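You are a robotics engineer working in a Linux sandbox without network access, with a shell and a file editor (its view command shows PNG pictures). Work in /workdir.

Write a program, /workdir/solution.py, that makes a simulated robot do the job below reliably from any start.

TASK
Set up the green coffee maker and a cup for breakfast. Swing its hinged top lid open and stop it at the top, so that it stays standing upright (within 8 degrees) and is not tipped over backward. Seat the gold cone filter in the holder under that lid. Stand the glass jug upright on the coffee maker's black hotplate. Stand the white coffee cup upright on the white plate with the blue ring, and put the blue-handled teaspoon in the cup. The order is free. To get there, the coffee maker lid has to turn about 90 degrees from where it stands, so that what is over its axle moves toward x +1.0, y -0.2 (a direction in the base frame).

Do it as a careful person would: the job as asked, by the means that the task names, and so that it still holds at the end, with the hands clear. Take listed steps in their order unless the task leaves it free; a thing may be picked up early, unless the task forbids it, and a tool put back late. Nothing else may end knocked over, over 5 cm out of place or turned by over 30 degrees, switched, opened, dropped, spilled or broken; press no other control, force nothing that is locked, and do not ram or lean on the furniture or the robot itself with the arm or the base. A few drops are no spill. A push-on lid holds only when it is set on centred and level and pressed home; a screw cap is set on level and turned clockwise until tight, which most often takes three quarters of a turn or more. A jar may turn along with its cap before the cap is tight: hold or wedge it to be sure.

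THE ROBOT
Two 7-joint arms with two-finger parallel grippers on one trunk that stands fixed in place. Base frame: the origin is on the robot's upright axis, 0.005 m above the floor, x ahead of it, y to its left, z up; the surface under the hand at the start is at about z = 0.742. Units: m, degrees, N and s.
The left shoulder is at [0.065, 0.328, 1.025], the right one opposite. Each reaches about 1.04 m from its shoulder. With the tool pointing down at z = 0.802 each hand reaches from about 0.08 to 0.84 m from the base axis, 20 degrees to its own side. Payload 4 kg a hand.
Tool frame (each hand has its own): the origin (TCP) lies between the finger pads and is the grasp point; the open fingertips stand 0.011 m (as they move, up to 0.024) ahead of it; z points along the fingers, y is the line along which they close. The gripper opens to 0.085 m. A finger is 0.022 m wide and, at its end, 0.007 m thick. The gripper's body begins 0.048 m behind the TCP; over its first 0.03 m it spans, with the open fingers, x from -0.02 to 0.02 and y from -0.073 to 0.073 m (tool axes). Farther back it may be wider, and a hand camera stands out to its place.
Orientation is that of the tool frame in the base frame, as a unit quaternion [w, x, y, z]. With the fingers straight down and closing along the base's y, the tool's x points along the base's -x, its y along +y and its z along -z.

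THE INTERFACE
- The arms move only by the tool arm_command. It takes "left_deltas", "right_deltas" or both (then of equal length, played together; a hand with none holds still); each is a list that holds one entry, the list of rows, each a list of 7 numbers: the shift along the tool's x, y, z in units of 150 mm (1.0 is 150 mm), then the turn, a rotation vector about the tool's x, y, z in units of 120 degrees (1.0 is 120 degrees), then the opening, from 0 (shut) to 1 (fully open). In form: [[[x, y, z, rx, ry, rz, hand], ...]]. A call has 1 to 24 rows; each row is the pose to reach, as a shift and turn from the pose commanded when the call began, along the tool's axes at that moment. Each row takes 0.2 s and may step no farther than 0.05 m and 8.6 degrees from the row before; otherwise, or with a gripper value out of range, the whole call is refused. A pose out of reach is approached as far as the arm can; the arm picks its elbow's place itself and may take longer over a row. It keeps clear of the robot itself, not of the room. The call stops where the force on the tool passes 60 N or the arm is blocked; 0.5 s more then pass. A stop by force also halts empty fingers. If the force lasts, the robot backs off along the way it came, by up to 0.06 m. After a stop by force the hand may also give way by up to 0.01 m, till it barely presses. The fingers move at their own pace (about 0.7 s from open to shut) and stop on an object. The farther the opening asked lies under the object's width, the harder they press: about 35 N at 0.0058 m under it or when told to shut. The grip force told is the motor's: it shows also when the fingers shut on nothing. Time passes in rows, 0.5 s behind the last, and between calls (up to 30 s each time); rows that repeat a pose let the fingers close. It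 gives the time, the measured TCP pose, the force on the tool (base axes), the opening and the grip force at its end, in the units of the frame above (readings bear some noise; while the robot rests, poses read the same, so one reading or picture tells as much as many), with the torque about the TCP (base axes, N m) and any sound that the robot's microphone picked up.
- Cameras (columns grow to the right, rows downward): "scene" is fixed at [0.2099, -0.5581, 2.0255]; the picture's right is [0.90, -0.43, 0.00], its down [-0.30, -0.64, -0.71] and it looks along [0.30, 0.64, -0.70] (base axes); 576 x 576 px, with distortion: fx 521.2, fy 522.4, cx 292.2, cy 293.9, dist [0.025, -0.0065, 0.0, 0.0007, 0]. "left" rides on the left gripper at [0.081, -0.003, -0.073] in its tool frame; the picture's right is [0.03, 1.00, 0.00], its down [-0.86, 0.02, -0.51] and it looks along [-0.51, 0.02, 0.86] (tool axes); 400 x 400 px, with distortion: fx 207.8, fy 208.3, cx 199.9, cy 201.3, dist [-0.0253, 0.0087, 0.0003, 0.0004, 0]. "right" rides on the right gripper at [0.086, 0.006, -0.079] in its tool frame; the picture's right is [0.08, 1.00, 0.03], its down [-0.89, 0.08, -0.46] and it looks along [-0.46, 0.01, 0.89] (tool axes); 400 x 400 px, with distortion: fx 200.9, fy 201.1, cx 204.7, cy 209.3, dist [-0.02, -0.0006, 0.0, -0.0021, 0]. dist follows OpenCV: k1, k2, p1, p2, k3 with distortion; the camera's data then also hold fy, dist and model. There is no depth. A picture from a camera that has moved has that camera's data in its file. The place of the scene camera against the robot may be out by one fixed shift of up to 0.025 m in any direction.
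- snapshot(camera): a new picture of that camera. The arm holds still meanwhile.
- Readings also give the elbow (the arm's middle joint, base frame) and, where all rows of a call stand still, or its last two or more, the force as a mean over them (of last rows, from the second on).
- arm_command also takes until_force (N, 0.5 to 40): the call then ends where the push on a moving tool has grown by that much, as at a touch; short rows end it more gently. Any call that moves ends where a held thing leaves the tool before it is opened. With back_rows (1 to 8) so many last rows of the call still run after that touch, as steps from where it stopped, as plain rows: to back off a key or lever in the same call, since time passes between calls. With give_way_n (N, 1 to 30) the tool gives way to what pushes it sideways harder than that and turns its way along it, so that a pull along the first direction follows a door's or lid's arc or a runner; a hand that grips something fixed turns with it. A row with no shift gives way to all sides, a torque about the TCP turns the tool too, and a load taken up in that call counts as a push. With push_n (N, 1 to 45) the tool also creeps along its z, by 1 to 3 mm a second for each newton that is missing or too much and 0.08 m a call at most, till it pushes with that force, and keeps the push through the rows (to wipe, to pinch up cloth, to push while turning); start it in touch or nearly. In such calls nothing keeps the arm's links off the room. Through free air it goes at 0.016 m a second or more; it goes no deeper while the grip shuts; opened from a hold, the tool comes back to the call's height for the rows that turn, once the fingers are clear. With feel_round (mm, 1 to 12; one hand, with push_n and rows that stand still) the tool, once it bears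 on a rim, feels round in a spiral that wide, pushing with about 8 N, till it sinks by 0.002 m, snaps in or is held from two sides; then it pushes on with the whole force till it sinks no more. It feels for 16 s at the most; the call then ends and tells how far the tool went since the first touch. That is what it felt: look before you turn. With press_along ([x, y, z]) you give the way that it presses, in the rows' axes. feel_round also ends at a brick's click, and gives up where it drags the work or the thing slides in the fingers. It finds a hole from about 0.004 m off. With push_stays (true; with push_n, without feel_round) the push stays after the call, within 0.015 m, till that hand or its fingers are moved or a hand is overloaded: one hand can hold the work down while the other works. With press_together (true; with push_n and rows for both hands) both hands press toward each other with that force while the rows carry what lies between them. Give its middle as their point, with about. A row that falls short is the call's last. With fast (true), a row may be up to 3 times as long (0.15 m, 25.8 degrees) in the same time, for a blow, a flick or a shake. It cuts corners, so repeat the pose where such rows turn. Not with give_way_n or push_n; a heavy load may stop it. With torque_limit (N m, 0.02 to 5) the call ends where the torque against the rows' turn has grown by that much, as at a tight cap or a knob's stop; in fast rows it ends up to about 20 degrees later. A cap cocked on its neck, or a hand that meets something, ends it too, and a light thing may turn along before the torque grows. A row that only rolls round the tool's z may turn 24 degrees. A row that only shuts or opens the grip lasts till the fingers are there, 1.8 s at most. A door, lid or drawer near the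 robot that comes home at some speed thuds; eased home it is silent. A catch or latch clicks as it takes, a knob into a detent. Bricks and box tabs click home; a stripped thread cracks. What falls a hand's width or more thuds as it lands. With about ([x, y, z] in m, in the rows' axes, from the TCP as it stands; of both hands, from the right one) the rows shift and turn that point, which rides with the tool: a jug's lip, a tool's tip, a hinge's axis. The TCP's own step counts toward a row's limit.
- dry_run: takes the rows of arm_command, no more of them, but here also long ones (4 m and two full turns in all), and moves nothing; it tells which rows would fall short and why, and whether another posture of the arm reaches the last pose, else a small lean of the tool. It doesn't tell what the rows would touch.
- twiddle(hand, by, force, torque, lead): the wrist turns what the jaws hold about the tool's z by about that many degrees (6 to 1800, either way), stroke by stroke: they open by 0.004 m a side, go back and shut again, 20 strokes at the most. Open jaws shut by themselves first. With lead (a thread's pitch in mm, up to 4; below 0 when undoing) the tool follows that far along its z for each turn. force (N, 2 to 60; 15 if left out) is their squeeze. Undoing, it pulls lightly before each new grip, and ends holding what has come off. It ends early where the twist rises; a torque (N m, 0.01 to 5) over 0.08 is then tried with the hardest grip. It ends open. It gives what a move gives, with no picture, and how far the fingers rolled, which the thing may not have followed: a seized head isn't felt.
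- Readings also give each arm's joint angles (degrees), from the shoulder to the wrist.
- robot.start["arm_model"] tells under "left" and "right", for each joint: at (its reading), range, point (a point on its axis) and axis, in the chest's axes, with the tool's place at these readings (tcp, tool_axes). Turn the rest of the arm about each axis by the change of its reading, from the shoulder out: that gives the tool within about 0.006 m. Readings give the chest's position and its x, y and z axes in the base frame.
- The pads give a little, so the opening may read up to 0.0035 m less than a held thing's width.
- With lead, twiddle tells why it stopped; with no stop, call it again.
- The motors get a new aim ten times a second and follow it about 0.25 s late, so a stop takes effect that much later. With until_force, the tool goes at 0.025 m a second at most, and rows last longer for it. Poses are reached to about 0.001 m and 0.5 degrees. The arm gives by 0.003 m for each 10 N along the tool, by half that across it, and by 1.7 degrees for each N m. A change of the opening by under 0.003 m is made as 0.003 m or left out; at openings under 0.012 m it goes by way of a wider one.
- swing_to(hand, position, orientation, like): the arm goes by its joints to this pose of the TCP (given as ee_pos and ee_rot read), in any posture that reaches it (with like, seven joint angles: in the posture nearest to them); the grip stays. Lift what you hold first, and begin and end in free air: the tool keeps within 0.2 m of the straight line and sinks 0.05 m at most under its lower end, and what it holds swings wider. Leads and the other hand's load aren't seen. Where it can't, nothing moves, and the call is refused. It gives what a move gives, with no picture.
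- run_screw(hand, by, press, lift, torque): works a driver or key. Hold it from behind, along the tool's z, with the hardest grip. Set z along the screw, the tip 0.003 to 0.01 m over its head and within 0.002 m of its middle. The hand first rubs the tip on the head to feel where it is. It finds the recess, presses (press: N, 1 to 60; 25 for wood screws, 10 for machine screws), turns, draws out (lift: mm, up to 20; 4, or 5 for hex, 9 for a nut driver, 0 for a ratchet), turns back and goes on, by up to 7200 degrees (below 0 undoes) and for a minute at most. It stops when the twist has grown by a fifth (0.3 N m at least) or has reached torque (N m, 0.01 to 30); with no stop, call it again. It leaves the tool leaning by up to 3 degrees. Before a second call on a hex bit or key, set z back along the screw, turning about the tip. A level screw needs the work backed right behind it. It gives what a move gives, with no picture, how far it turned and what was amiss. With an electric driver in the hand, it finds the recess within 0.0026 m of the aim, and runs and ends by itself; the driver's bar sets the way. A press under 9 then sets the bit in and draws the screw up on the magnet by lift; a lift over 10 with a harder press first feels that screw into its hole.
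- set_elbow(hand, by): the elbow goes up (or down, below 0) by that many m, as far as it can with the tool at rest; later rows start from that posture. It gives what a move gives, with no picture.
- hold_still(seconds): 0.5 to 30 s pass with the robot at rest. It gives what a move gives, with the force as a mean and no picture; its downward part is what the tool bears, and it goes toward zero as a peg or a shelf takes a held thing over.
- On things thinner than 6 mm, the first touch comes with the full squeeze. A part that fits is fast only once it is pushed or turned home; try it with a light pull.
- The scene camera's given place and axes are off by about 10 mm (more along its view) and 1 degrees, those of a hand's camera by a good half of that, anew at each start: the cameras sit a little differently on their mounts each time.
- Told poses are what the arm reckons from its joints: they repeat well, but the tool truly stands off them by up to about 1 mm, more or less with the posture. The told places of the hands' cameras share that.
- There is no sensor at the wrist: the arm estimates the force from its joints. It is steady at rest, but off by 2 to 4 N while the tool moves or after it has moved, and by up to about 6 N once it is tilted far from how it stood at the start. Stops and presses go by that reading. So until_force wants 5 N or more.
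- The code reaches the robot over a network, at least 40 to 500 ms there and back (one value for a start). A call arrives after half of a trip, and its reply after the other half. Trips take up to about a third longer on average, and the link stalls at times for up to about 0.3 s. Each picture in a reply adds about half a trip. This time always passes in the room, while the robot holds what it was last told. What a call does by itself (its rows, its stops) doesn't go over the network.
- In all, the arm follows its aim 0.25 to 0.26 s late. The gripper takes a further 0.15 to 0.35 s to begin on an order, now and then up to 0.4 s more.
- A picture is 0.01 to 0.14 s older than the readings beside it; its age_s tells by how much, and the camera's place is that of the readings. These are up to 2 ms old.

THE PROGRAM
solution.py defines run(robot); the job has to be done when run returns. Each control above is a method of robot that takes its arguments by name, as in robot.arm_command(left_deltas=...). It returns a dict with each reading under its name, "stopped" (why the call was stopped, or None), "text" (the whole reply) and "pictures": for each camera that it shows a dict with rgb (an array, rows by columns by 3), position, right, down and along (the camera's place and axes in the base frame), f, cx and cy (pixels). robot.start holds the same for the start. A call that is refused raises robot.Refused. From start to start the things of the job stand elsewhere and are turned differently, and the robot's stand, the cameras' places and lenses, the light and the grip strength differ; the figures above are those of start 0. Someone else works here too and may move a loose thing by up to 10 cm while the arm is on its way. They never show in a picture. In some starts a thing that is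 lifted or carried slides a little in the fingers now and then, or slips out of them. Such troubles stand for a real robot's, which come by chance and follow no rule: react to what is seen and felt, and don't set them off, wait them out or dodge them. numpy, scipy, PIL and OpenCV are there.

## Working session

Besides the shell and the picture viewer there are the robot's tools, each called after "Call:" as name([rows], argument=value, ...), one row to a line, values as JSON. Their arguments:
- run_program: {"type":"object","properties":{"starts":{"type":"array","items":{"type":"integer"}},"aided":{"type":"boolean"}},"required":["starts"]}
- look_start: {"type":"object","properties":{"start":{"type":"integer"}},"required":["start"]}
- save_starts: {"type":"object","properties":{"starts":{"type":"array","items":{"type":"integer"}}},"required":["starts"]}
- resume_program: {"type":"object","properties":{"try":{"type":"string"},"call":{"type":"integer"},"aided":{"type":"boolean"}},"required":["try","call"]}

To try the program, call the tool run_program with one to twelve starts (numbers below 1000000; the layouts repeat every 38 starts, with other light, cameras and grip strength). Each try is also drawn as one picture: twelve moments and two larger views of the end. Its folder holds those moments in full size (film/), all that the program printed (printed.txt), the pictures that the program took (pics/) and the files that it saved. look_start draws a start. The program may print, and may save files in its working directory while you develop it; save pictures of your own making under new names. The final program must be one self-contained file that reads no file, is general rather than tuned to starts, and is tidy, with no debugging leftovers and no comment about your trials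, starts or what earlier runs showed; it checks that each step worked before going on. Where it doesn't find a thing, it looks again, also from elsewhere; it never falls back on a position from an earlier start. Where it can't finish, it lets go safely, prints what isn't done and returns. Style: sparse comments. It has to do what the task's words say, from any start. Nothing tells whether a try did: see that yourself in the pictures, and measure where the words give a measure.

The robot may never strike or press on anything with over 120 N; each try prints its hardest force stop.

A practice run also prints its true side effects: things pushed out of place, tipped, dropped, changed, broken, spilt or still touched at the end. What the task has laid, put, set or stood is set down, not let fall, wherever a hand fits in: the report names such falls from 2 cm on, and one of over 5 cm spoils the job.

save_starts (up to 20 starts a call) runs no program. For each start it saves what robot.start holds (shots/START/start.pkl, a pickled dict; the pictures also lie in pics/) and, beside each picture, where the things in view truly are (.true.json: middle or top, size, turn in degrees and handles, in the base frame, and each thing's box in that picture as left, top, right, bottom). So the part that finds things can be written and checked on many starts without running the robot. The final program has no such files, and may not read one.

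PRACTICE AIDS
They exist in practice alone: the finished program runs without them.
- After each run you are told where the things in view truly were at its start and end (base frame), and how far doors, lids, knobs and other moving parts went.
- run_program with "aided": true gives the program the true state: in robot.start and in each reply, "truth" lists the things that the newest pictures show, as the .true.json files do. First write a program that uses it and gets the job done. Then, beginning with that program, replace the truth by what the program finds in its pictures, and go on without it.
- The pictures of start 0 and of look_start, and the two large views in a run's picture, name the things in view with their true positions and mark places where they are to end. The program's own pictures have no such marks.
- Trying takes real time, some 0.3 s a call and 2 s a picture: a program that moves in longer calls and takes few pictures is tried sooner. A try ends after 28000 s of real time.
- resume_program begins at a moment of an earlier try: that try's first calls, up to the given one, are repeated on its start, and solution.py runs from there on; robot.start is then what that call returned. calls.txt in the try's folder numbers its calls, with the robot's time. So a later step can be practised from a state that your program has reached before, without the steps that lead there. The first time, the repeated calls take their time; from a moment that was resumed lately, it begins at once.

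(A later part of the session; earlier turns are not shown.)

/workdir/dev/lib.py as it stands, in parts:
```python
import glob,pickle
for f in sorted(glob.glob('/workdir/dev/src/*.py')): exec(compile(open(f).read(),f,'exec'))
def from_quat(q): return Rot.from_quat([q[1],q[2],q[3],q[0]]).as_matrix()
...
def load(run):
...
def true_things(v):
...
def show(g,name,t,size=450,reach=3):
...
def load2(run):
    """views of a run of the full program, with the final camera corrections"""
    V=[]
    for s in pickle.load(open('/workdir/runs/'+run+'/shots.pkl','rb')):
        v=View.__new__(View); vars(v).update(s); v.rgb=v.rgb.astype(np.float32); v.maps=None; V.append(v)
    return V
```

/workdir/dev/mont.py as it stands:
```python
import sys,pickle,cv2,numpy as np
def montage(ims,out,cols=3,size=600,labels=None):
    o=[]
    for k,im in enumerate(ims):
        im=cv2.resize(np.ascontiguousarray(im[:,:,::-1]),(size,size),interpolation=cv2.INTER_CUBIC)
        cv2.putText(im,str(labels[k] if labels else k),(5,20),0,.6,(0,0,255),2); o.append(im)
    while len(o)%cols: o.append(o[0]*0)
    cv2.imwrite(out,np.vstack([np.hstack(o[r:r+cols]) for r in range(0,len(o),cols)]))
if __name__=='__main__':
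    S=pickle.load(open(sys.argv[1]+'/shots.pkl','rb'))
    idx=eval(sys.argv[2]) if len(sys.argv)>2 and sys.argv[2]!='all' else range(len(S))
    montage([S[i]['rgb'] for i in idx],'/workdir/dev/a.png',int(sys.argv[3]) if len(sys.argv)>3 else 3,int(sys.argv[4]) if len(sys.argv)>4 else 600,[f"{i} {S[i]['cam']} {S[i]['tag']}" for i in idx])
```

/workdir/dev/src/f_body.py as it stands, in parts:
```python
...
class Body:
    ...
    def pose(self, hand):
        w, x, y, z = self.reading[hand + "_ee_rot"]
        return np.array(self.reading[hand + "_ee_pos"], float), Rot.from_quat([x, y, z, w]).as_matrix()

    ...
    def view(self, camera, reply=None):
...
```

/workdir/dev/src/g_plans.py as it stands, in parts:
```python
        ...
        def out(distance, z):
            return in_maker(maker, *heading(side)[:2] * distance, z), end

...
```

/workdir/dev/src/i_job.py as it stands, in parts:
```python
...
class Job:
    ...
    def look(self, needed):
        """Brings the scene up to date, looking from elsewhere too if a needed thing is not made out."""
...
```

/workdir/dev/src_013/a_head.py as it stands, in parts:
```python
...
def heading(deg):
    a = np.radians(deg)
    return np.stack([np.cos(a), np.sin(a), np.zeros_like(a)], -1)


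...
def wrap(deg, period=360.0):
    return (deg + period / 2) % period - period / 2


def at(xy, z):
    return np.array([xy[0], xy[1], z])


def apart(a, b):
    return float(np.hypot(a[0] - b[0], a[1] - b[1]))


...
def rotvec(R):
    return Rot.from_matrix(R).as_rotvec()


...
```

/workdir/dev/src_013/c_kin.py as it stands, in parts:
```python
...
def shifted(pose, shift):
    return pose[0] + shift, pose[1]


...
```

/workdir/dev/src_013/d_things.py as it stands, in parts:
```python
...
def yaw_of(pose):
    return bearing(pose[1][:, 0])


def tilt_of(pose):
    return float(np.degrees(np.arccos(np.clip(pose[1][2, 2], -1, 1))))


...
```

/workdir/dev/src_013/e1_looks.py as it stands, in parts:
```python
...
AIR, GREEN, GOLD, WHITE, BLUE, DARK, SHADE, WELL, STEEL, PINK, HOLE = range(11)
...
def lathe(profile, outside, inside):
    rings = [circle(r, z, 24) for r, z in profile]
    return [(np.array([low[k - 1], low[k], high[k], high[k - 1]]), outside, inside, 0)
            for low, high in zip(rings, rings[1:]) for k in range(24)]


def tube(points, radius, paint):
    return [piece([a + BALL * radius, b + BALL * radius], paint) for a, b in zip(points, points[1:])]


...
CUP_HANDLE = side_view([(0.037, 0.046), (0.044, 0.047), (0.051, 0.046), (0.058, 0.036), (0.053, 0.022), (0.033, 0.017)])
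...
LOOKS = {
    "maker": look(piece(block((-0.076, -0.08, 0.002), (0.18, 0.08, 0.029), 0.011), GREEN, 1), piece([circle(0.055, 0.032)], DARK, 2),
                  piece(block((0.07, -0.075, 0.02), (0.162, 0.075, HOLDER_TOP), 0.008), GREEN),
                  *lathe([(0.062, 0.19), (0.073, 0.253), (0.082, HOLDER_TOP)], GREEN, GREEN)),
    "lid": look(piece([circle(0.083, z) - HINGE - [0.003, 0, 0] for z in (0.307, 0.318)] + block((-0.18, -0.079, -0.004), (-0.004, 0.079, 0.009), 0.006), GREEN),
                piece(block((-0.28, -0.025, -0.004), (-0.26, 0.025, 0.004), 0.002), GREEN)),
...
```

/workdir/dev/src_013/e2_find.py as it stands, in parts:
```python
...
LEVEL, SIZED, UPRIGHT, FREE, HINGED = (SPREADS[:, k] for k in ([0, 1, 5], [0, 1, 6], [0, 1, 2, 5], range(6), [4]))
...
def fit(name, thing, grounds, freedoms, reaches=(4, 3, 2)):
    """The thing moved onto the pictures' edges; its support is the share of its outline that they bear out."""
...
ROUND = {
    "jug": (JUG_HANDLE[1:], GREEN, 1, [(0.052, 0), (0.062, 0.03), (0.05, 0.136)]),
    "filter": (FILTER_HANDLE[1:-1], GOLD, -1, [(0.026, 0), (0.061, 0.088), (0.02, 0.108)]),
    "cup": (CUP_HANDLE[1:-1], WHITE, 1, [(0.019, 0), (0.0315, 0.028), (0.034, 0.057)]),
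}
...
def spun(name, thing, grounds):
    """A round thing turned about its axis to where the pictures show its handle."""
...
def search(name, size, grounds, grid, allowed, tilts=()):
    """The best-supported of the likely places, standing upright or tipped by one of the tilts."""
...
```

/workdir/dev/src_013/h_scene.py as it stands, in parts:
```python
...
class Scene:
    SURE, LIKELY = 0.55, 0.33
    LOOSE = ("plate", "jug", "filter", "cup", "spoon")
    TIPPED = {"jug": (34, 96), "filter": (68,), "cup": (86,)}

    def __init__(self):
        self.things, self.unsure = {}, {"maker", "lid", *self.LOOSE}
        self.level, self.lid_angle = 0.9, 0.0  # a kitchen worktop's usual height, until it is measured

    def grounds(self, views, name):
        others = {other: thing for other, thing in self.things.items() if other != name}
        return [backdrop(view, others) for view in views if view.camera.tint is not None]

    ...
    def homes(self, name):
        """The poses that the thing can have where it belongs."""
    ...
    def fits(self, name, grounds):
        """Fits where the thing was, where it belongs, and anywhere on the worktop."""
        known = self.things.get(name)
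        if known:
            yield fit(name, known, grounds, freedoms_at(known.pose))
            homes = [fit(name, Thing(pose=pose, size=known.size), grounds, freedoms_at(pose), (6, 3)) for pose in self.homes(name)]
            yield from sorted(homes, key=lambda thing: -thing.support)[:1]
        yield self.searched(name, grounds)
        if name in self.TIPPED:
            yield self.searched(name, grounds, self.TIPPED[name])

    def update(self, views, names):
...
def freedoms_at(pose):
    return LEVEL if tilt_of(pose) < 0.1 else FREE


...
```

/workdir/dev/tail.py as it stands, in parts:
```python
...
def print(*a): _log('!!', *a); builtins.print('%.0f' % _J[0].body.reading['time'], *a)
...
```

View /workdir/dev/a.png

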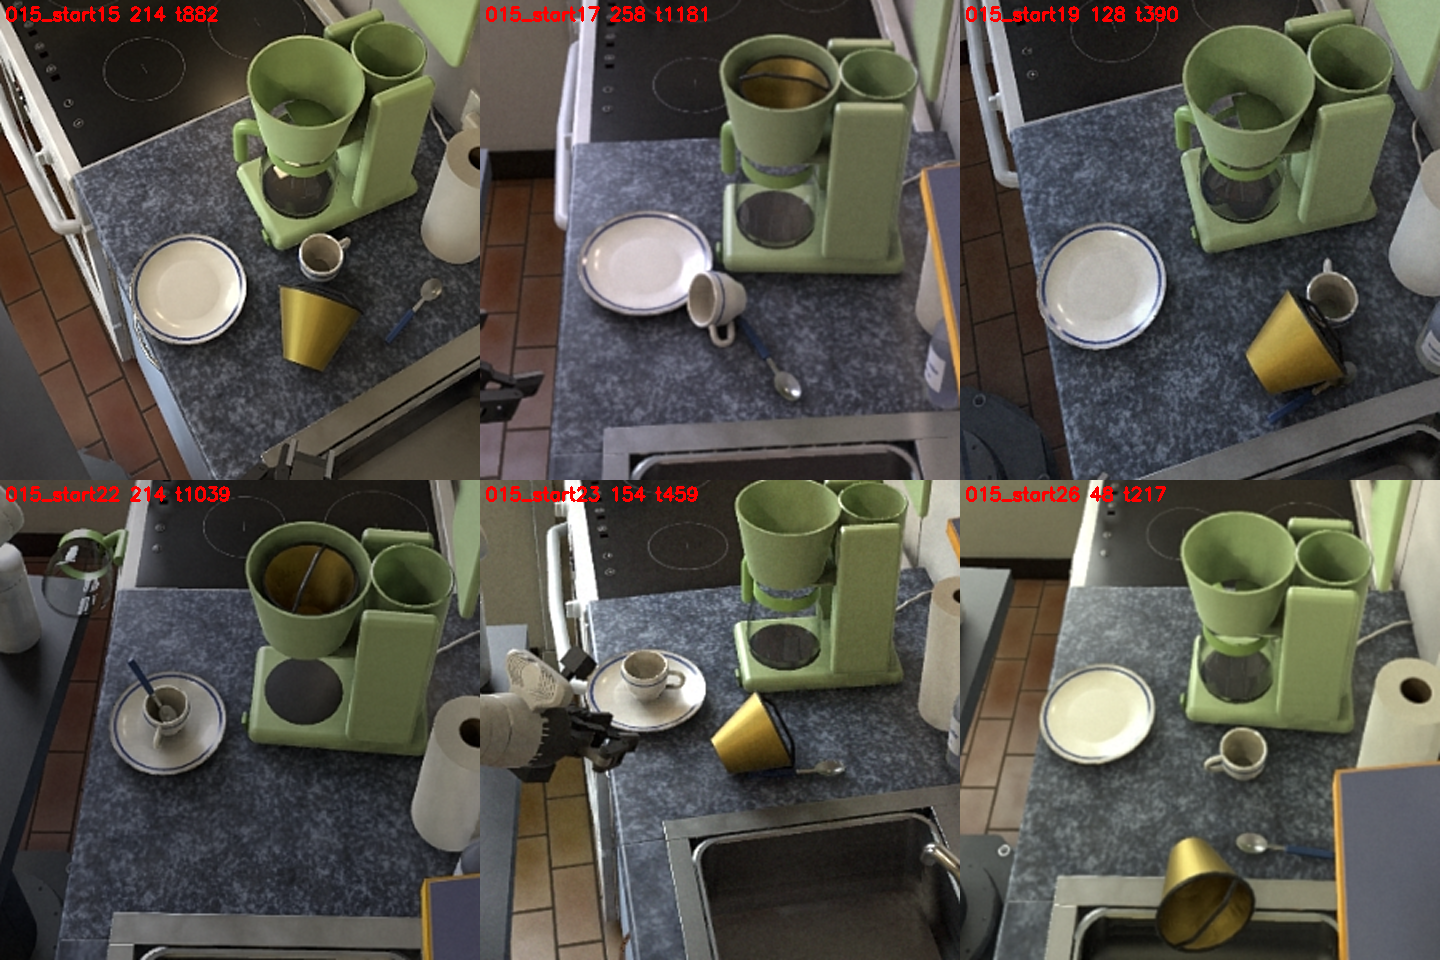

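```bash
cd /workdir/runs && awk '$1>70 && $1<140 || $1>468 && $1<520' 015_start22/log.txt | grep -v "None" | cut -c1-160; echo; awk '$1>250 && $1<301' 015_start19/log.txt | grep -v "None" | cut -c1-160 | tail -16
```

```text
  74.3  move l [0.3939, 0.3122, 1.0699] off 0.8 F [0.2, 0.7, -0.2] w 0.0503 7  
  74.3    TRUE coffee jug [0.397, 0.242, 0.977] 32.0 0 0.907
  74.3 see 14-14 jug 0.86 e12 0.1s
  74.3 !! jug: the jug has been moved
  76.8  move l [0.4069, 0.3227, 1.1332] off 1.2 F [-0.5, -1.1, -3.4] w 0.0503   
  82.7 see 15-17 mak 0.63 e3 pla 0.86 e1 jug 0.61 e12 fil 0.77 e2 cup 0.75 e2 spo 0.82 e3 0.3s
  82.7 plan jug ('left', 0.6, [143.0, -42.0, 78.0, 82.0, 42.0, 103.0, 123.0]) 0.3s
  82.7 plan jug ('left', np.float64(0.8), [-70.0, 18.0, -5.0, 125.0, -44.0, 93.0, 151.0]) 0.1s
  86.7  grip l 0.05 0.0503 
  98.2 see 18-20 mak 0.68 e3 pla 0.86 e1 jug 0.77 e11 fil 0.81 e2 cup 0.76 e2 spo 0.79 e3 0.3s
 102.9  move l [0.4516, 0.2367, 1.0698] off 1.0 F [-1.1, 0.4, 1.1] w 0.0503 7  
 102.9 see 21-21 jug 0.83 e11 0.0s
 105.2  move l [0.4513, 0.237, 1.0629] off 17.3 F [-1.1, -0.5, 1.0] w 0.0503 7  the force on the tool changed by as muc 
 105.2 !! jug: the fingers meet something on the way
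 107.0  move l [0.4509, 0.2367, 1.128] off 0.5 F [-0.7, -0.5, -2.3] w 0.0503   
 115.0 see 22-24 mak 0.62 e3 pla 0.86 e1 jug 0.62 e9 fil 0.78 e2 cup 0.76 e2 spo 0.82 e3 0.4s
 115.0 plan jug ('left', 0.6, [23.0, 11.0, 13.0, 82.0, -3.0, 87.0, 162.0]) 0.3s
 115.0 plan jug ('left', np.float64(0.8), [64.0, -75.0, 71.0, 126.0, 7.0, 57.0, 67.0]) 0.1s
 119.1  grip l 0.05 0.0503 
 128.7 see 25-27 mak 0.69 e3 pla 0.83 e1 jug 0.77 e11 fil 0.80 e2 cup 0.74 e3 spo 0.82 e3 0.4s
 133.5  move l [0.451, 0.2369, 1.07] off 0.6 F [-0.7, 0.5, 0.6] w 0.0503 7  
 133.5 see 28-28 jug 0.85 e10 0.0s
 135.8  move l [0.4511, 0.2382, 1.0628] off 17.2 F [-0.5, -0.4, -0.4] w 0.0503 7  the force on the tool changed by as muc 
 135.8 !! jug: the fingers meet something on the way
 137.7  move l [0.4511, 0.2378, 1.1279] off 0.3 F [0.2, -1.4, -2.1] w 0.0503   
 468.9    TRUE teaspoon [0.377, 0.091, 0.968] -31.0 55 0.914
 468.9 see 91-93 mak 0.62 e3 pla 0.88 e2 jug 0.86 e2 fil 0.76 e4 cup 0.53 e3 spo 0.72 e1 t55 0.9s
 468.9 plan jug ('left', 0.5, [41.0, 10.0, 40.0, 85.0, -7.0, 87.0, -33.0]) 0.2s
 468.9 plan jug ('left', np.float64(0.8), [65.0, -79.0, 68.0, 126.0, 12.0, 58.0, 61.0]) 0.1s
 474.7  grip l 0.05 0.0503 
 479.9 see 94-96 mak 0.70 e3 pla 0.89 e2 jug 0.90 e1 fil 0.81 e4 cup 0.54 e2 spo 0.78 e1 t57 0.8s
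 484.9  move l [0.4387, 0.2687, 1.071] off 0.4 F [0.2, -0.2, 1.5] w 0.0503 7  
 484.9 see 97-97 jug 0.94 e1 0.0s
 487.6  move l [0.4393, 0.269, 1.046] off 0.4 F [-0.5, 0.5, 2.0] w 0.0503 7  
 487.6 see 98-98 jug 0.88 e1 0.0s
 490.4  grip l 0 0.0219 
 491.5  move l [0.439, 0.2696, 1.0575] off 0.7 F [-1.0, 0.7, -3.6] w 0.0219   
 493.2  move l [0.4126, 0.2945, 1.0582] off 0.2 F [0.3, 0.0, -4.2] w 0.0219   
 494.9  move l [0.3783, 0.3054, 1.0587] off 0.9 F [0.5, 0.1, -4.8] w 0.0219   
 496.6  move l [0.3425, 0.2974, 1.0578] off 0.7 F [1.3, 1.0, -3.9] w 0.0219   
 496.6    TRUE coffee jug [0.364, 0.252, 0.988] 115.0 0 0.918
 496.6 see 99-101 mak 0.67 e3 pla 0.88 e2 fil 0.79 e4 cup 0.50 e2 spo 0.78 e2 t57 0.8s
 496.6 held jug sup 0.88 mm 0.1 deg 0.2 e 1 > 1
 500.1  move l [0.3432, 0.2978, 1.0577] off 0.4 F [0.6, 0.8, -3.4] w 0.0219   
 501.8  move l [0.3433, 0.2977, 1.0466] off 0.6 F [-0.2, 0.0, -2.5] w 0.0219 6  
 503.3  move l [0.3435, 0.2981, 1.0461] off 6.0 F [-0.6, 0.2, -3.0] w 0.0219 6  the force on the tool changed by as muc 
 505.6  grip l 0.05 0.0503 
 507.5  move l [0.343, 0.2977, 1.1112] off 0.7 F [-1.7, 0.0, -1.1] w 0.0503   
 516.1    TRUE coffee jug [0.365, 0.253, 0.977] 115.0 0 0.907
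 516.1 see 102-104 mak 0.63 e3 pla 0.87 e2 jug 0.85 e0 fil 0.75 e4 cup 0.51 e3 spo 0.79 e4 t57 0.8s
 516.1 plan jug ('left', np.float64(0.8), [64.0, -79.0, 67.0, 127.0, 12.0, 57.0, 60.0]) 0.1s

 285.2  move r [0.6683, -0.1531, 0.9671] off 0.6 F [-0.8, 1.8, -1.9] w 0.0047   
 285.2    TRUE coffee cup [0.684, -0.18, 0.929] 1.0 3 0.901
 285.2 see 65-67 mak 0.58 e2 pla 0.89 e2 jug 0.62 e2 fil 0.65 e2 t75 spo 0.68 e1 0.3s
 285.2 held cup sup 0.72 mm 1.4 deg 0.8 e 2 > 1
 285.2 !! cup: there is no way on from here
 287.7  move r [0.6634, -0.1521, 0.9668] off 0.3 F [0.8, 1.2, -1.1] w 0.0047 20  
 288.8  move r [0.6595, -0.1559, 0.9678] off 0.7 F [0.7, 1.8, -1.5] w 0.0047 20  
 290.0  move r [0.6538, -0.1559, 0.9651] off 0.6 F [0.4, 1.4, -1.4] w 0.0047 20  
 291.1  move r [0.6547, -0.157, 0.956] off 1.6 F [-0.8, 2.1, 2.1] w 0.0047 7  
 293.0  grip r 0.028 0.0281 
 294.9  move r [0.6499, -0.1598, 1.0194] off 0.1 F [-0.3, 1.7, -0.6] w 0.0281   
 300.3    TRUE coffee cup [0.682, -0.171, 0.917] 31.0 0 0.891
 300.3 see 68-70 mak 0.59 e2 pla 0.87 e2 jug 0.64 e3 fil 0.51 e5 t75 cup 0.59 e2 spo 0.68 e2 1.0s
 300.3 plan cup ('right', 0.2, [25.0, 43.0, 21.0, 50.0, -14.0, 84.0, 3.0]) 0.1s
 300.3 plan cup ('right', 0.3, [29.0, 49.0, 35.0, 40.0, -23.0, 92.0, -35.0]) 0.2s
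 300.3 plan cup ('right', 0.3, [30.0, 42.0, 35.0, 54.0, -25.0, 85.0, 29.0]) 0.2s
```

```bash
cd /workdir/dev && cat > t11.py <<'E'
from lib import *
V=load2('015_start22')
ims=[]
for a,b in ((14,15),(15,18),(18,21),(21,22)):
    vs=V[a:b]; th=vs[-1].things; s=Scene(); s.things=th; s.level=vs[-1].level
    G=s.grounds(vs,'jug')
    f=fit('jug',spun('jug',th['jug'],G),G,LEVEL)
    print(a,yaw_of(th['jug'].pose),th['jug'].support,yaw_of(f.pose),f.support)
    for g in G: ims.append(show(g,'jug',th['jug'],360))
montage(ims,'a.png',4,360)
E
python t11.py
```

```text
14 0.5084409269875053 0.8648217546840992 3.269378675231863 0.8728380707889654
15 1.0549171476420702 0.6087304004316482 31.84632944975847 0.8392336919716673
18 5.902697896018106 0.772205873064862 33.14286851469398 0.9250423655905723
21 7.239083273657475 0.8343744506144795 33.00536503140103 0.9281497377094997
```

View /workdir/dev/a.png

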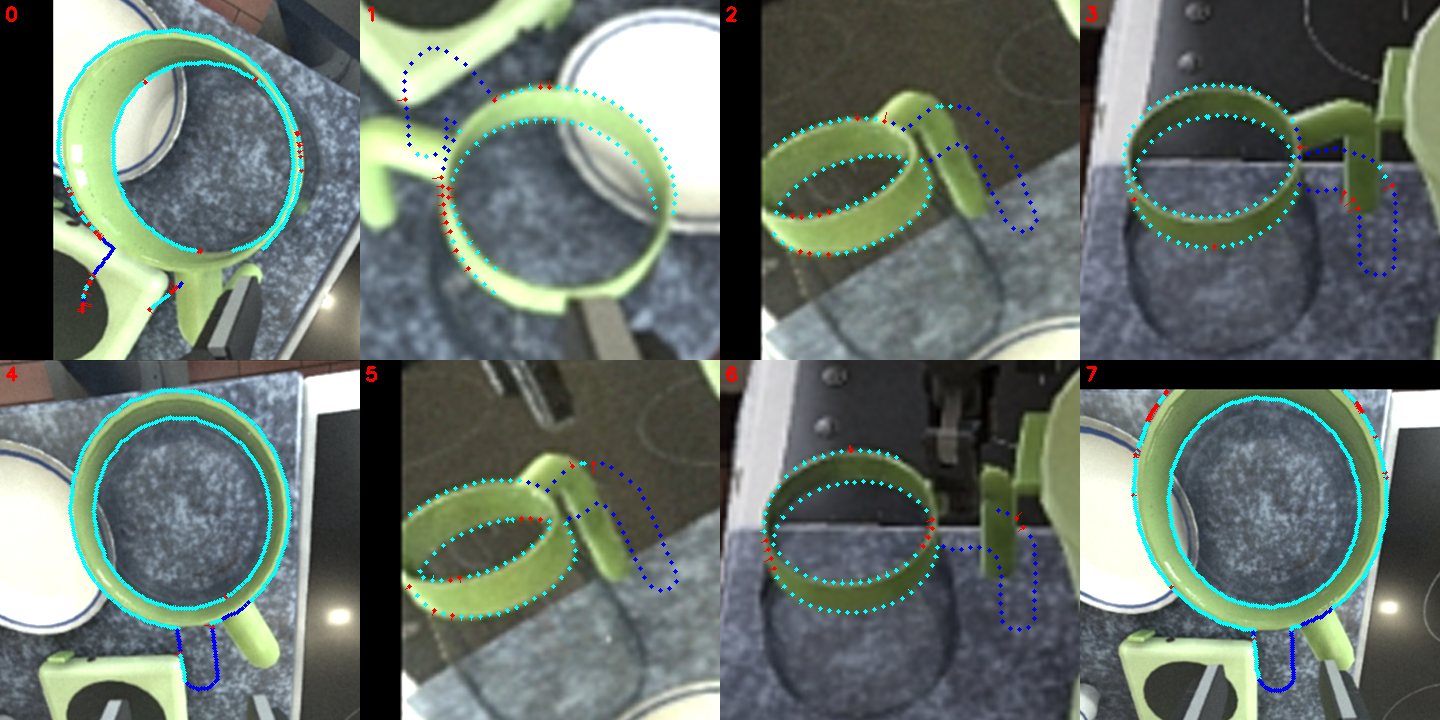

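```bash
cd /workdir/dev && cat > ed.py <<'E'
def sub(f,a,b):
    import glob
    f,=glob.glob('/workdir/dev/src/'+f+'*.py')
    s=open(f).read(); assert s.count(a)==1,(f,a,s.count(a)); open(f,'w').write(s.replace(a,b))
def cut(f,a,b,new):
    import glob
    f,=glob.glob('/workdir/dev/src/'+f+'*.py')
    s=open(f).read(); assert s.count(a)==1,(f,a,s.count(a)); i=s.index(a); j=s.index(b,i+1) if b else len(s); open(f,'w').write(s[:i]+new+s[j:])
E
python - <<'E'
from ed import *
sub('h','''            yield fit(name, known, grounds, freedoms_at(known.pose))
''','''            kept = fit(name, known, grounds, freedoms_at(known.pose))
            turned = fit(name, spun(name, kept, grounds), grounds, freedoms_at(known.pose)) if name in ROUND else kept
            yield turned if turned.support > kept.support + 0.04 else kept
''')
sub('h','"cup": (86,)}','"cup": (62, 86)}')
sub('h','"filter": (68,)','"filter": (70,)')
E
cat > replay.py <<'E'
# replays the logged looks; prior = the state after the previous look
from lib import *
import sys,re
NM = {'jug': 'coffee jug', 'filter': 'coffee filter', 'cup': 'coffee cup', 'spoon': 'teaspoon', 'plate': 'side plate'}
C = {'jug': (.0245, 0, .07), 'filter': (0, 0, .054), 'cup': (.0145, 0, .0285), 'spoon': (0, 0, .004), 'plate': (0, 0, .011)}
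def err(n,t,tr):
    x=tr.get(NM[n]); 
    return (1000*np.linalg.norm(t.pose[0]+t.size*t.pose[1]@C[n]-x['centre']), abs(tilt_of(t.pose)-x['tilt']), abs(wrap(yaw_of(t.pose)-x['yaw'],180)) if x['tilt']<5 and n!='plate' else 0) if x else (0,0,0)
def looks(run):
    for l in open('/workdir/runs/'+run+'/log.txt'):
        m=re.search(r'see (\d+)-(\d+) (.*)',l)
        if m: yield int(m[1]),int(m[2]),[n for n in NM if re.search(r'\b'+n[:3],m[3])]
if __name__=='__main__':
  mode=sys.argv[1]
  for run in sys.argv[2:]:
    V=load2(run); prev=None; cnt=0; out=[]
    for a,b,names in looks(run):
        if b>130: break
        vs=V[a:b+1]
        if prev is not None and b>10:
          for n in names:
            s=Scene(); s.level=vs[-1].level; s.unsure=set(); s.things={k:Thing(**vars(t)) for k,t in vs[-1].things.items()}
            s.lid_angle=float(np.degrees(rotvec(s.things['maker'].pose[1].T@s.things['lid'].pose[1])[1]))
            if mode=='moved':
                if err(n,prev[n],vs[-1].truth)[0]<8: continue
                s.things[n]=prev[n]
            elif n not in ROUND: continue
            s.update(vs,[n]); e=err(n,s.things[n],vs[-1].truth); cnt+=1
            if n in s.unsure or e[0]>6.5 or e[1]>7 or e[2]>12: out.append('%d-%d %s%s %.2f e%.0f/%.0f/%.0f'%(a,b,n,'?'*(n in s.unsure),s.last[n].support,*e))
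        prev=vs[-1].things
    print(run,cnt,'; '.join(out[:8]),len(out),flush=True)
E
cat > rp.sh <<'E'
#!/bin/bash
export OMP_NUM_THREADS=1 OPENBLAS_NUM_THREADS=1
cd /workdir/runs; m=$1; shift; L=$(eval ls -d $@); cd ../dev; echo $L | xargs -n1 -P2 python replay.py $m
E
chmod +x rp.sh; time ./rp.sh keep '01[345]_*'; time ./rp.sh moved '01[345]_*'
```

```text
013_start10 52  0
013_start12 48  0
013_start13 52  0
013_start16 58  0
013_start20 58 66-68 cup 0.61 e13/0/51 1
013_start27 60  0
013_start35 55 49-51 jug 0.65 e7/0/1; 60-62 cup 0.43 e8/0/33; 65-67 cup 0.36 e27/0/26 3
013_start3 70 66-68 cup 0.46 e4/0/14; 69-71 cup 0.48 e5/0/19; 72-74 cup 0.53 e6/0/22; 75-77 cup 0.46 e7/0/25; 78-80 cup 0.56 e7/0/29; 81-83 cup 0.48 e9/0/36; 84-86 cup 0.51 e10/0/40 7
014_start3 58  0
014_start24 72 57-59 jug? 0.19 e2/0/1; 82-84 filter 0.58 e7/0/9 2
014_start66 75 14-14 jug 0.87 e30/0/73; 40-42 jug? 0.13 e2/0/0 2
014_start49 64 65-67 cup 0.47 e3/0/14; 73-75 cup 0.50 e3/0/13; 76-78 cup 0.50 e4/0/13; 81-83 cup 0.63 e4/0/16; 84-86 cup 0.48 e5/0/13 5
015_start15 109  0
015_start17 78  0
015_start19 111  0
015_start22 99 14-14 jug 0.86 e12/0/32; 94-96 cup 0.56 e3/0/14; 110-112 jug? 0.01 e330/103/0; 113-121 jug? 0.01 e330/103/0; 122-130 jug? 0.02 e330/103/0 5
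015_start23 113 62-62 cup 0.70 e4/0/14; 74-76 cup 0.52 e29/3/0; 77-79 cup 0.56 e33/5/0; 80-80 cup 0.54 e29/3/0; 81-81 cup 0.54 e28/13/0; 85-87 cup 0.63 e30/0/8; 88-90 cup 0.66 e30/0/5; 91-93 cup 0.63 e30/0/1 19
015_start26 111 62-64 cup 0.40 e11/0/6; 65-67 cup? 0.28 e11/0/3; 68-70 cup 0.41 e10/0/8; 71-73 cup? 0.29 e11/0/5; 74-76 cup 0.40 e9/0/14; 77-79 cup 0.48 e9/0/12; 82-84 cup 0.40 e9/0/15; 85-87 cup 0.48 e9/0/16 15
013_start10 5  0
013_start12 5  0
013_start13 5  0
013_start16 6  0
013_start20 6  0
013_start3 4  0
013_start27 6  0
013_start35 5  0
014_start24 7  0
014_start3 6  0
014_start49 6  0
014_start66 9 14-14 jug 0.87 e30/0/73 1
015_start15 8  0
015_start19 7 68-70 cup 0.52 e15/0/1 1
015_start22 25 14-14 jug 0.86 e12/0/31; 110-112 jug? 0.00 e311/103/0; 113-121 jug? 0.01 e330/103/0; 122-130 jug? 0.02 e330/103/0 4
015_start17 13  0
015_start23 25 74-76 cup? 0.06 e96/19/0; 77-79 cup 0.61 e31/1/0; 80-80 cup 0.55 e29/2/0; 81-81 cup 0.57 e29/9/0; 85-87 cup 0.63 e30/0/9; 88-90 cup 0.65 e30/0/7; 91-93 cup 0.62 e30/0/4; 94-96 cup 0.64 e30/0/2 18
015_start26 25 62-64 cup? 0.06 e206/0/1; 65-67 cup? 0.28 e11/0/3; 68-70 cup 0.42 e11/0/5; 71-73 cup? 0.29 e11/0/5; 74-76 cup 0.41 e10/0/9; 77-79 cup 0.49 e10/0/11; 82-84 cup 0.41 e10/0/12; 85-87 cup 0.48 e9/0/14 15
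real	2m8.583s
user	3m39.436s
sys	0m12.502s

real	0m42.785s
user	1m8.743s
sys	0m4.947s
```

```bash
cd /workdir/dev && cat > sh.py <<'E'
# sh.py name size run:a-b ...  overlays of the logged fits
from lib import *
import sys
ims=[];lab=[];name=sys.argv[1];size=int(sys.argv[2])
for arg in sys.argv[3:]:
    run,r=arg.split(':'); a,b=map(int,r.split('-')); V=load2(run)
    vs=V[a:b+1]; th=vs[-1].things; s=Scene(); s.things=th; s.level=vs[-1].level
    for g in s.grounds(vs,name): ims.append(show(g,name,th[name],size)); lab.append('%s %d'%(run[-2:],g.view.number))
montage(ims,'a.png',max(3,1500//size//3*3),size,lab)
E
python sh.py cup 250 013_start35:60-62 013_start35:65-67 015_start26:62-64 015_start26:77-79 015_start23:74-76 015_start19:68-70; grep "see 6[05]-\|TRUE" ../runs/013_start35/log.txt | tail -7
```

```text
 229.2    TRUE coffee filter [0.662, 0.168, 1.156] -29.0 0 1.102
 257.7    TRUE coffee cup [0.464, 0.109, 0.971] 27.0 0 0.945
 273.9    TRUE coffee cup [0.465, 0.109, 0.943] 27.0 0 0.918
 284.3 see 60-62 mak 0.60 e2 pla 0.77 e1 jug 0.63 e4 fil 0.76 e2 cup 0.40 e2 spo 0.78 e2 1.1s
 301.1    TRUE teaspoon [0.456, 0.128, 1.044] -111.0 65 0.984
 301.1 see 65-67 mak 0.61 e2 pla 0.75 e1 jug 0.63 e5 fil 0.74 e2 cup? 0.31 e2 0.9s
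 335.1    TRUE teaspoon [0.457, 0.132, 0.971] -102.0 47 0.922
```

View /workdir/dev/a.png

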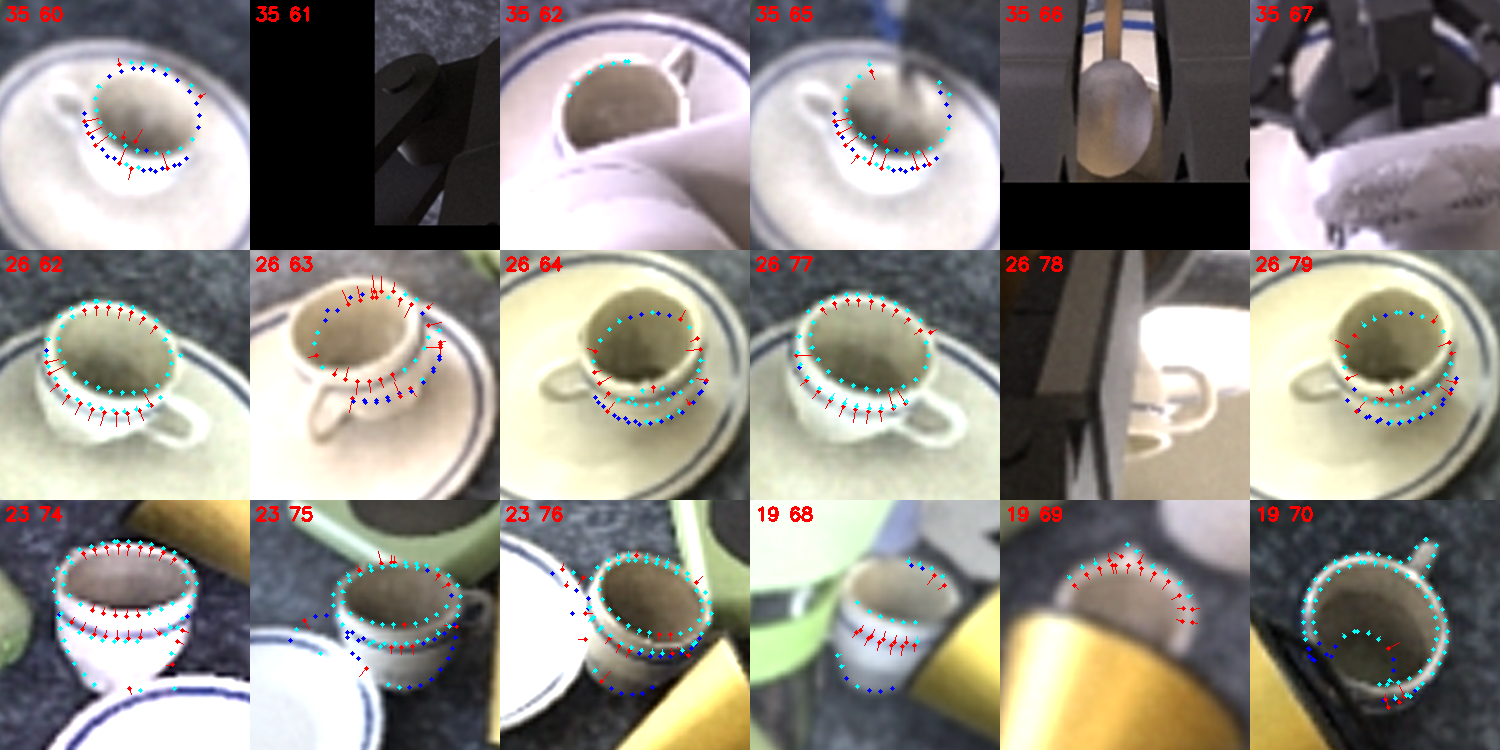

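```bash
cd /workdir/dev && cat > t12.py <<'E'
import lib
from replay import *
def cuplook(band,handle=True):
    p=[*lathe([(0, 0.005), (0.0156, 0.005)], WHITE, WELL), *lathe([(0.0156, 0.005), (0.018, 0)], WHITE, SHADE),
       *lathe([(0.018, 0), (0.0275, 0.016), (0.031, 0.03), (0.033, 0.045-max(band,.001))], WHITE, SHADE),
       *lathe([(0.033, 0.045-max(band,.001)), (0.033, 0.045+max(band,.001))], BLUE if band else WHITE, SHADE),
       *lathe([(0.033, 0.045+max(band,.001)), (0.035, 0.056), (0.0305, 0.057)], WHITE, SHADE), *tube(CUP_HANDLE, 0.0042, WHITE)]
    return look(*p)
VAR={'cur':cuplook(.0015),'none':cuplook(0),'w2.5':cuplook(.0025),'w3.5':cuplook(.0035)}
R={k:collections.defaultdict(list) for k in VAR}; rng=np.random.default_rng(0)
for run in sorted(os.path.basename(f) for f in glob.glob('../runs/01[34]_*'))[int(sys.argv[1])::2]:
    V=load2(run)
    for a,b,names in looks(run):
        if 'cup' not in names or b-a!=2 or b>75: continue
        vs=V[a:b+1]; s=Scene(); s.things=vs[-1].things; G=s.grounds(vs,'cup'); t=true_things(vs[-1]).get('cup')
        if not t: continue
        on=t.pose[0][2]-vs[-1].level>.005
        if not on and rng.random()>.3: continue
        k0=s.things['cup']; t.pose=(at(t.pose[0],k0.pose[0][2]),t.pose[1]); t.size=k0.size
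        d=heading(rng.uniform(0,360))
        for k,m in VAR.items():
            LOOKS['cup']=m
            f=fit('cup',Thing(pose=shifted(t.pose,.004*d),size=t.size),G,LEVEL)
            R[k]['on' if on else 'off'].append((f.support,1000*apart(f.pose[0],t.pose[0])))
            f=fit('cup',Thing(pose=shifted(t.pose,.03*d),size=t.size),G,LEVEL); R[k]['decoy-on' if on else 'decoy-off'].append((f.support,0))
            if not on: f=fit('cup',Thing(pose=s.homes('cup')[0],size=t.size),G,LEVEL,(6,3)); R[k]['empty'].append((f.support,0))
pickle.dump(R,open('r%s.pkl'%sys.argv[1],'wb'))
E
cat > t12b.py <<'E'
import pickle,numpy as np
A,B=[pickle.load(open(f'r{k}.pkl','rb')) for k in (0,1)]
for k in A:
    for c in sorted(A[k]):
        x=np.array(A[k][c]+B[k][c]); print(k,c,len(x),np.percentile(x[:,0],[0,10,50,90,100]).round(2),np.percentile(x[:,1],[50,100]).round(1))
E
export OMP_NUM_THREADS=1 OPENBLAS_NUM_THREADS=1; time (python t12.py 0 & python t12.py 1; wait); python t12b.py
```

```text
cur decoy-off 34 [0.07 0.09 0.12 0.15 0.22] [0. 0.]
cur decoy-on 48 [0.08 0.12 0.17 0.24 0.34] [0. 0.]
cur empty 34 [0.   0.03 0.09 0.13 0.18] [0. 0.]
cur off 34 [0.57 0.64 0.7  0.76 0.85] [1.2 3.1]
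cur on 48 [0.35 0.47 0.53 0.62 0.7 ] [1.2 2.9]
none decoy-off 34 [0.07 0.09 0.12 0.15 0.19] [0. 0.]
none decoy-on 48 [0.07 0.16 0.23 0.31 0.38] [0. 0.]
none empty 34 [0.   0.06 0.14 0.2  0.25] [0. 0.]
none off 34 [0.66 0.7  0.77 0.83 0.89] [1.3 2.8]
none on 48 [0.48 0.59 0.67 0.74 0.8 ] [1.2 3. ]
w2.5 decoy-off 34 [0.07 0.09 0.12 0.15 0.25] [0. 0.]
w2.5 decoy-on 48 [0.08 0.11 0.17 0.24 0.35] [0. 0.]
w2.5 empty 34 [0.   0.03 0.09 0.12 0.17] [0. 0.]
w2.5 off 34 [0.6  0.64 0.7  0.78 0.85] [1.3 3.2]
w2.5 on 48 [0.35 0.49 0.56 0.65 0.73] [1.3 3. ]
w3.5 decoy-off 34 [0.08 0.09 0.12 0.15 0.25] [0. 0.]
w3.5 decoy-on 48 [0.07 0.12 0.17 0.24 0.33] [0. 0.]
w3.5 empty 34 [0.   0.03 0.09 0.12 0.18] [0. 0.]
w3.5 off 34 [0.63 0.65 0.7  0.78 0.86] [1.4 3.3]
w3.5 on 48 [0.32 0.5  0.59 0.67 0.75] [1.4 3.1]
real	0m18.166s
user	0m32.736s
sys	0m1.178s
```

```bash
cd /workdir/dev && python - <<'E'
import re,glob,collections,numpy as np
R=collections.defaultdict(list)
for f in glob.glob('../runs/01[2345]_*/log.txt'):
    for l in open(f):
        if ' see ' in l:
            one=re.search(r'see (\d+)-(\d+)',l); one=one[1]==one[2]
            for n,s in re.findall(r'(\w{3})\?? (0\.\d\d) e',l): R[n+'1'*one].append(float(s))
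        m=re.search(r'(lid|held \w+).* sup (\S+)',l)
        if m: R[m[1]].append(float(m[2]))
for k,v in sorted(R.items()): v=np.sort(v); print(k,len(v),(v<.2).sum(),v[v>=.2][:8],np.median(v))
E
```

```text
bot 20 0 [0.55 0.55 0.89 0.91 0.91 0.91 0.91 0.91] 0.91
cup 500 26 [0.28 0.29 0.31 0.33 0.37 0.37 0.39 0.4 ] 0.64
cup1 68 0 [0.45 0.52 0.55 0.56 0.57 0.59 0.59 0.6 ] 0.76
fil 508 0 [0.47 0.49 0.49 0.49 0.5  0.51 0.51 0.51] 0.72
fil1 67 0 [0.28 0.58 0.64 0.67 0.68 0.69 0.7  0.73] 0.89
held cup 29 0 [0.31 0.33 0.37 0.44 0.44 0.54 0.54 0.56] 0.63
held filter 21 1 [0.21 0.22 0.31 0.69 0.74 0.74 0.74 0.76] 0.78
held jug 38 0 [0.5  0.56 0.65 0.66 0.67 0.68 0.68 0.68] 0.835
held spoon 15 0 [0.21 0.32 0.33 0.35 0.48 0.51 0.52 0.54] 0.54
jug 491 17 [0.41 0.42 0.43 0.44 0.45 0.47 0.48 0.49] 0.66
jug1 94 0 [0.57 0.6  0.66 0.7  0.71 0.77 0.78 0.78] 0.87
lid 67 0 [0.39 0.47 0.48 0.48 0.49 0.49 0.49 0.49] 0.57
mak 567 0 [0.49 0.49 0.5  0.51 0.51 0.51 0.51 0.51] 0.65
pla 529 0 [0.56 0.56 0.6  0.61 0.63 0.64 0.67 0.67] 0.87
rol 20 0 [0.46 0.68 0.68 0.75 0.79 0.79 0.8  0.82] 0.83
spo 513 2 [0.49 0.49 0.56 0.57 0.58 0.59 0.59 0.6 ] 0.78
spo1 42 0 [0.51 0.59 0.62 0.63 0.64 0.64 0.67 0.68] 0.8200000000000001
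```

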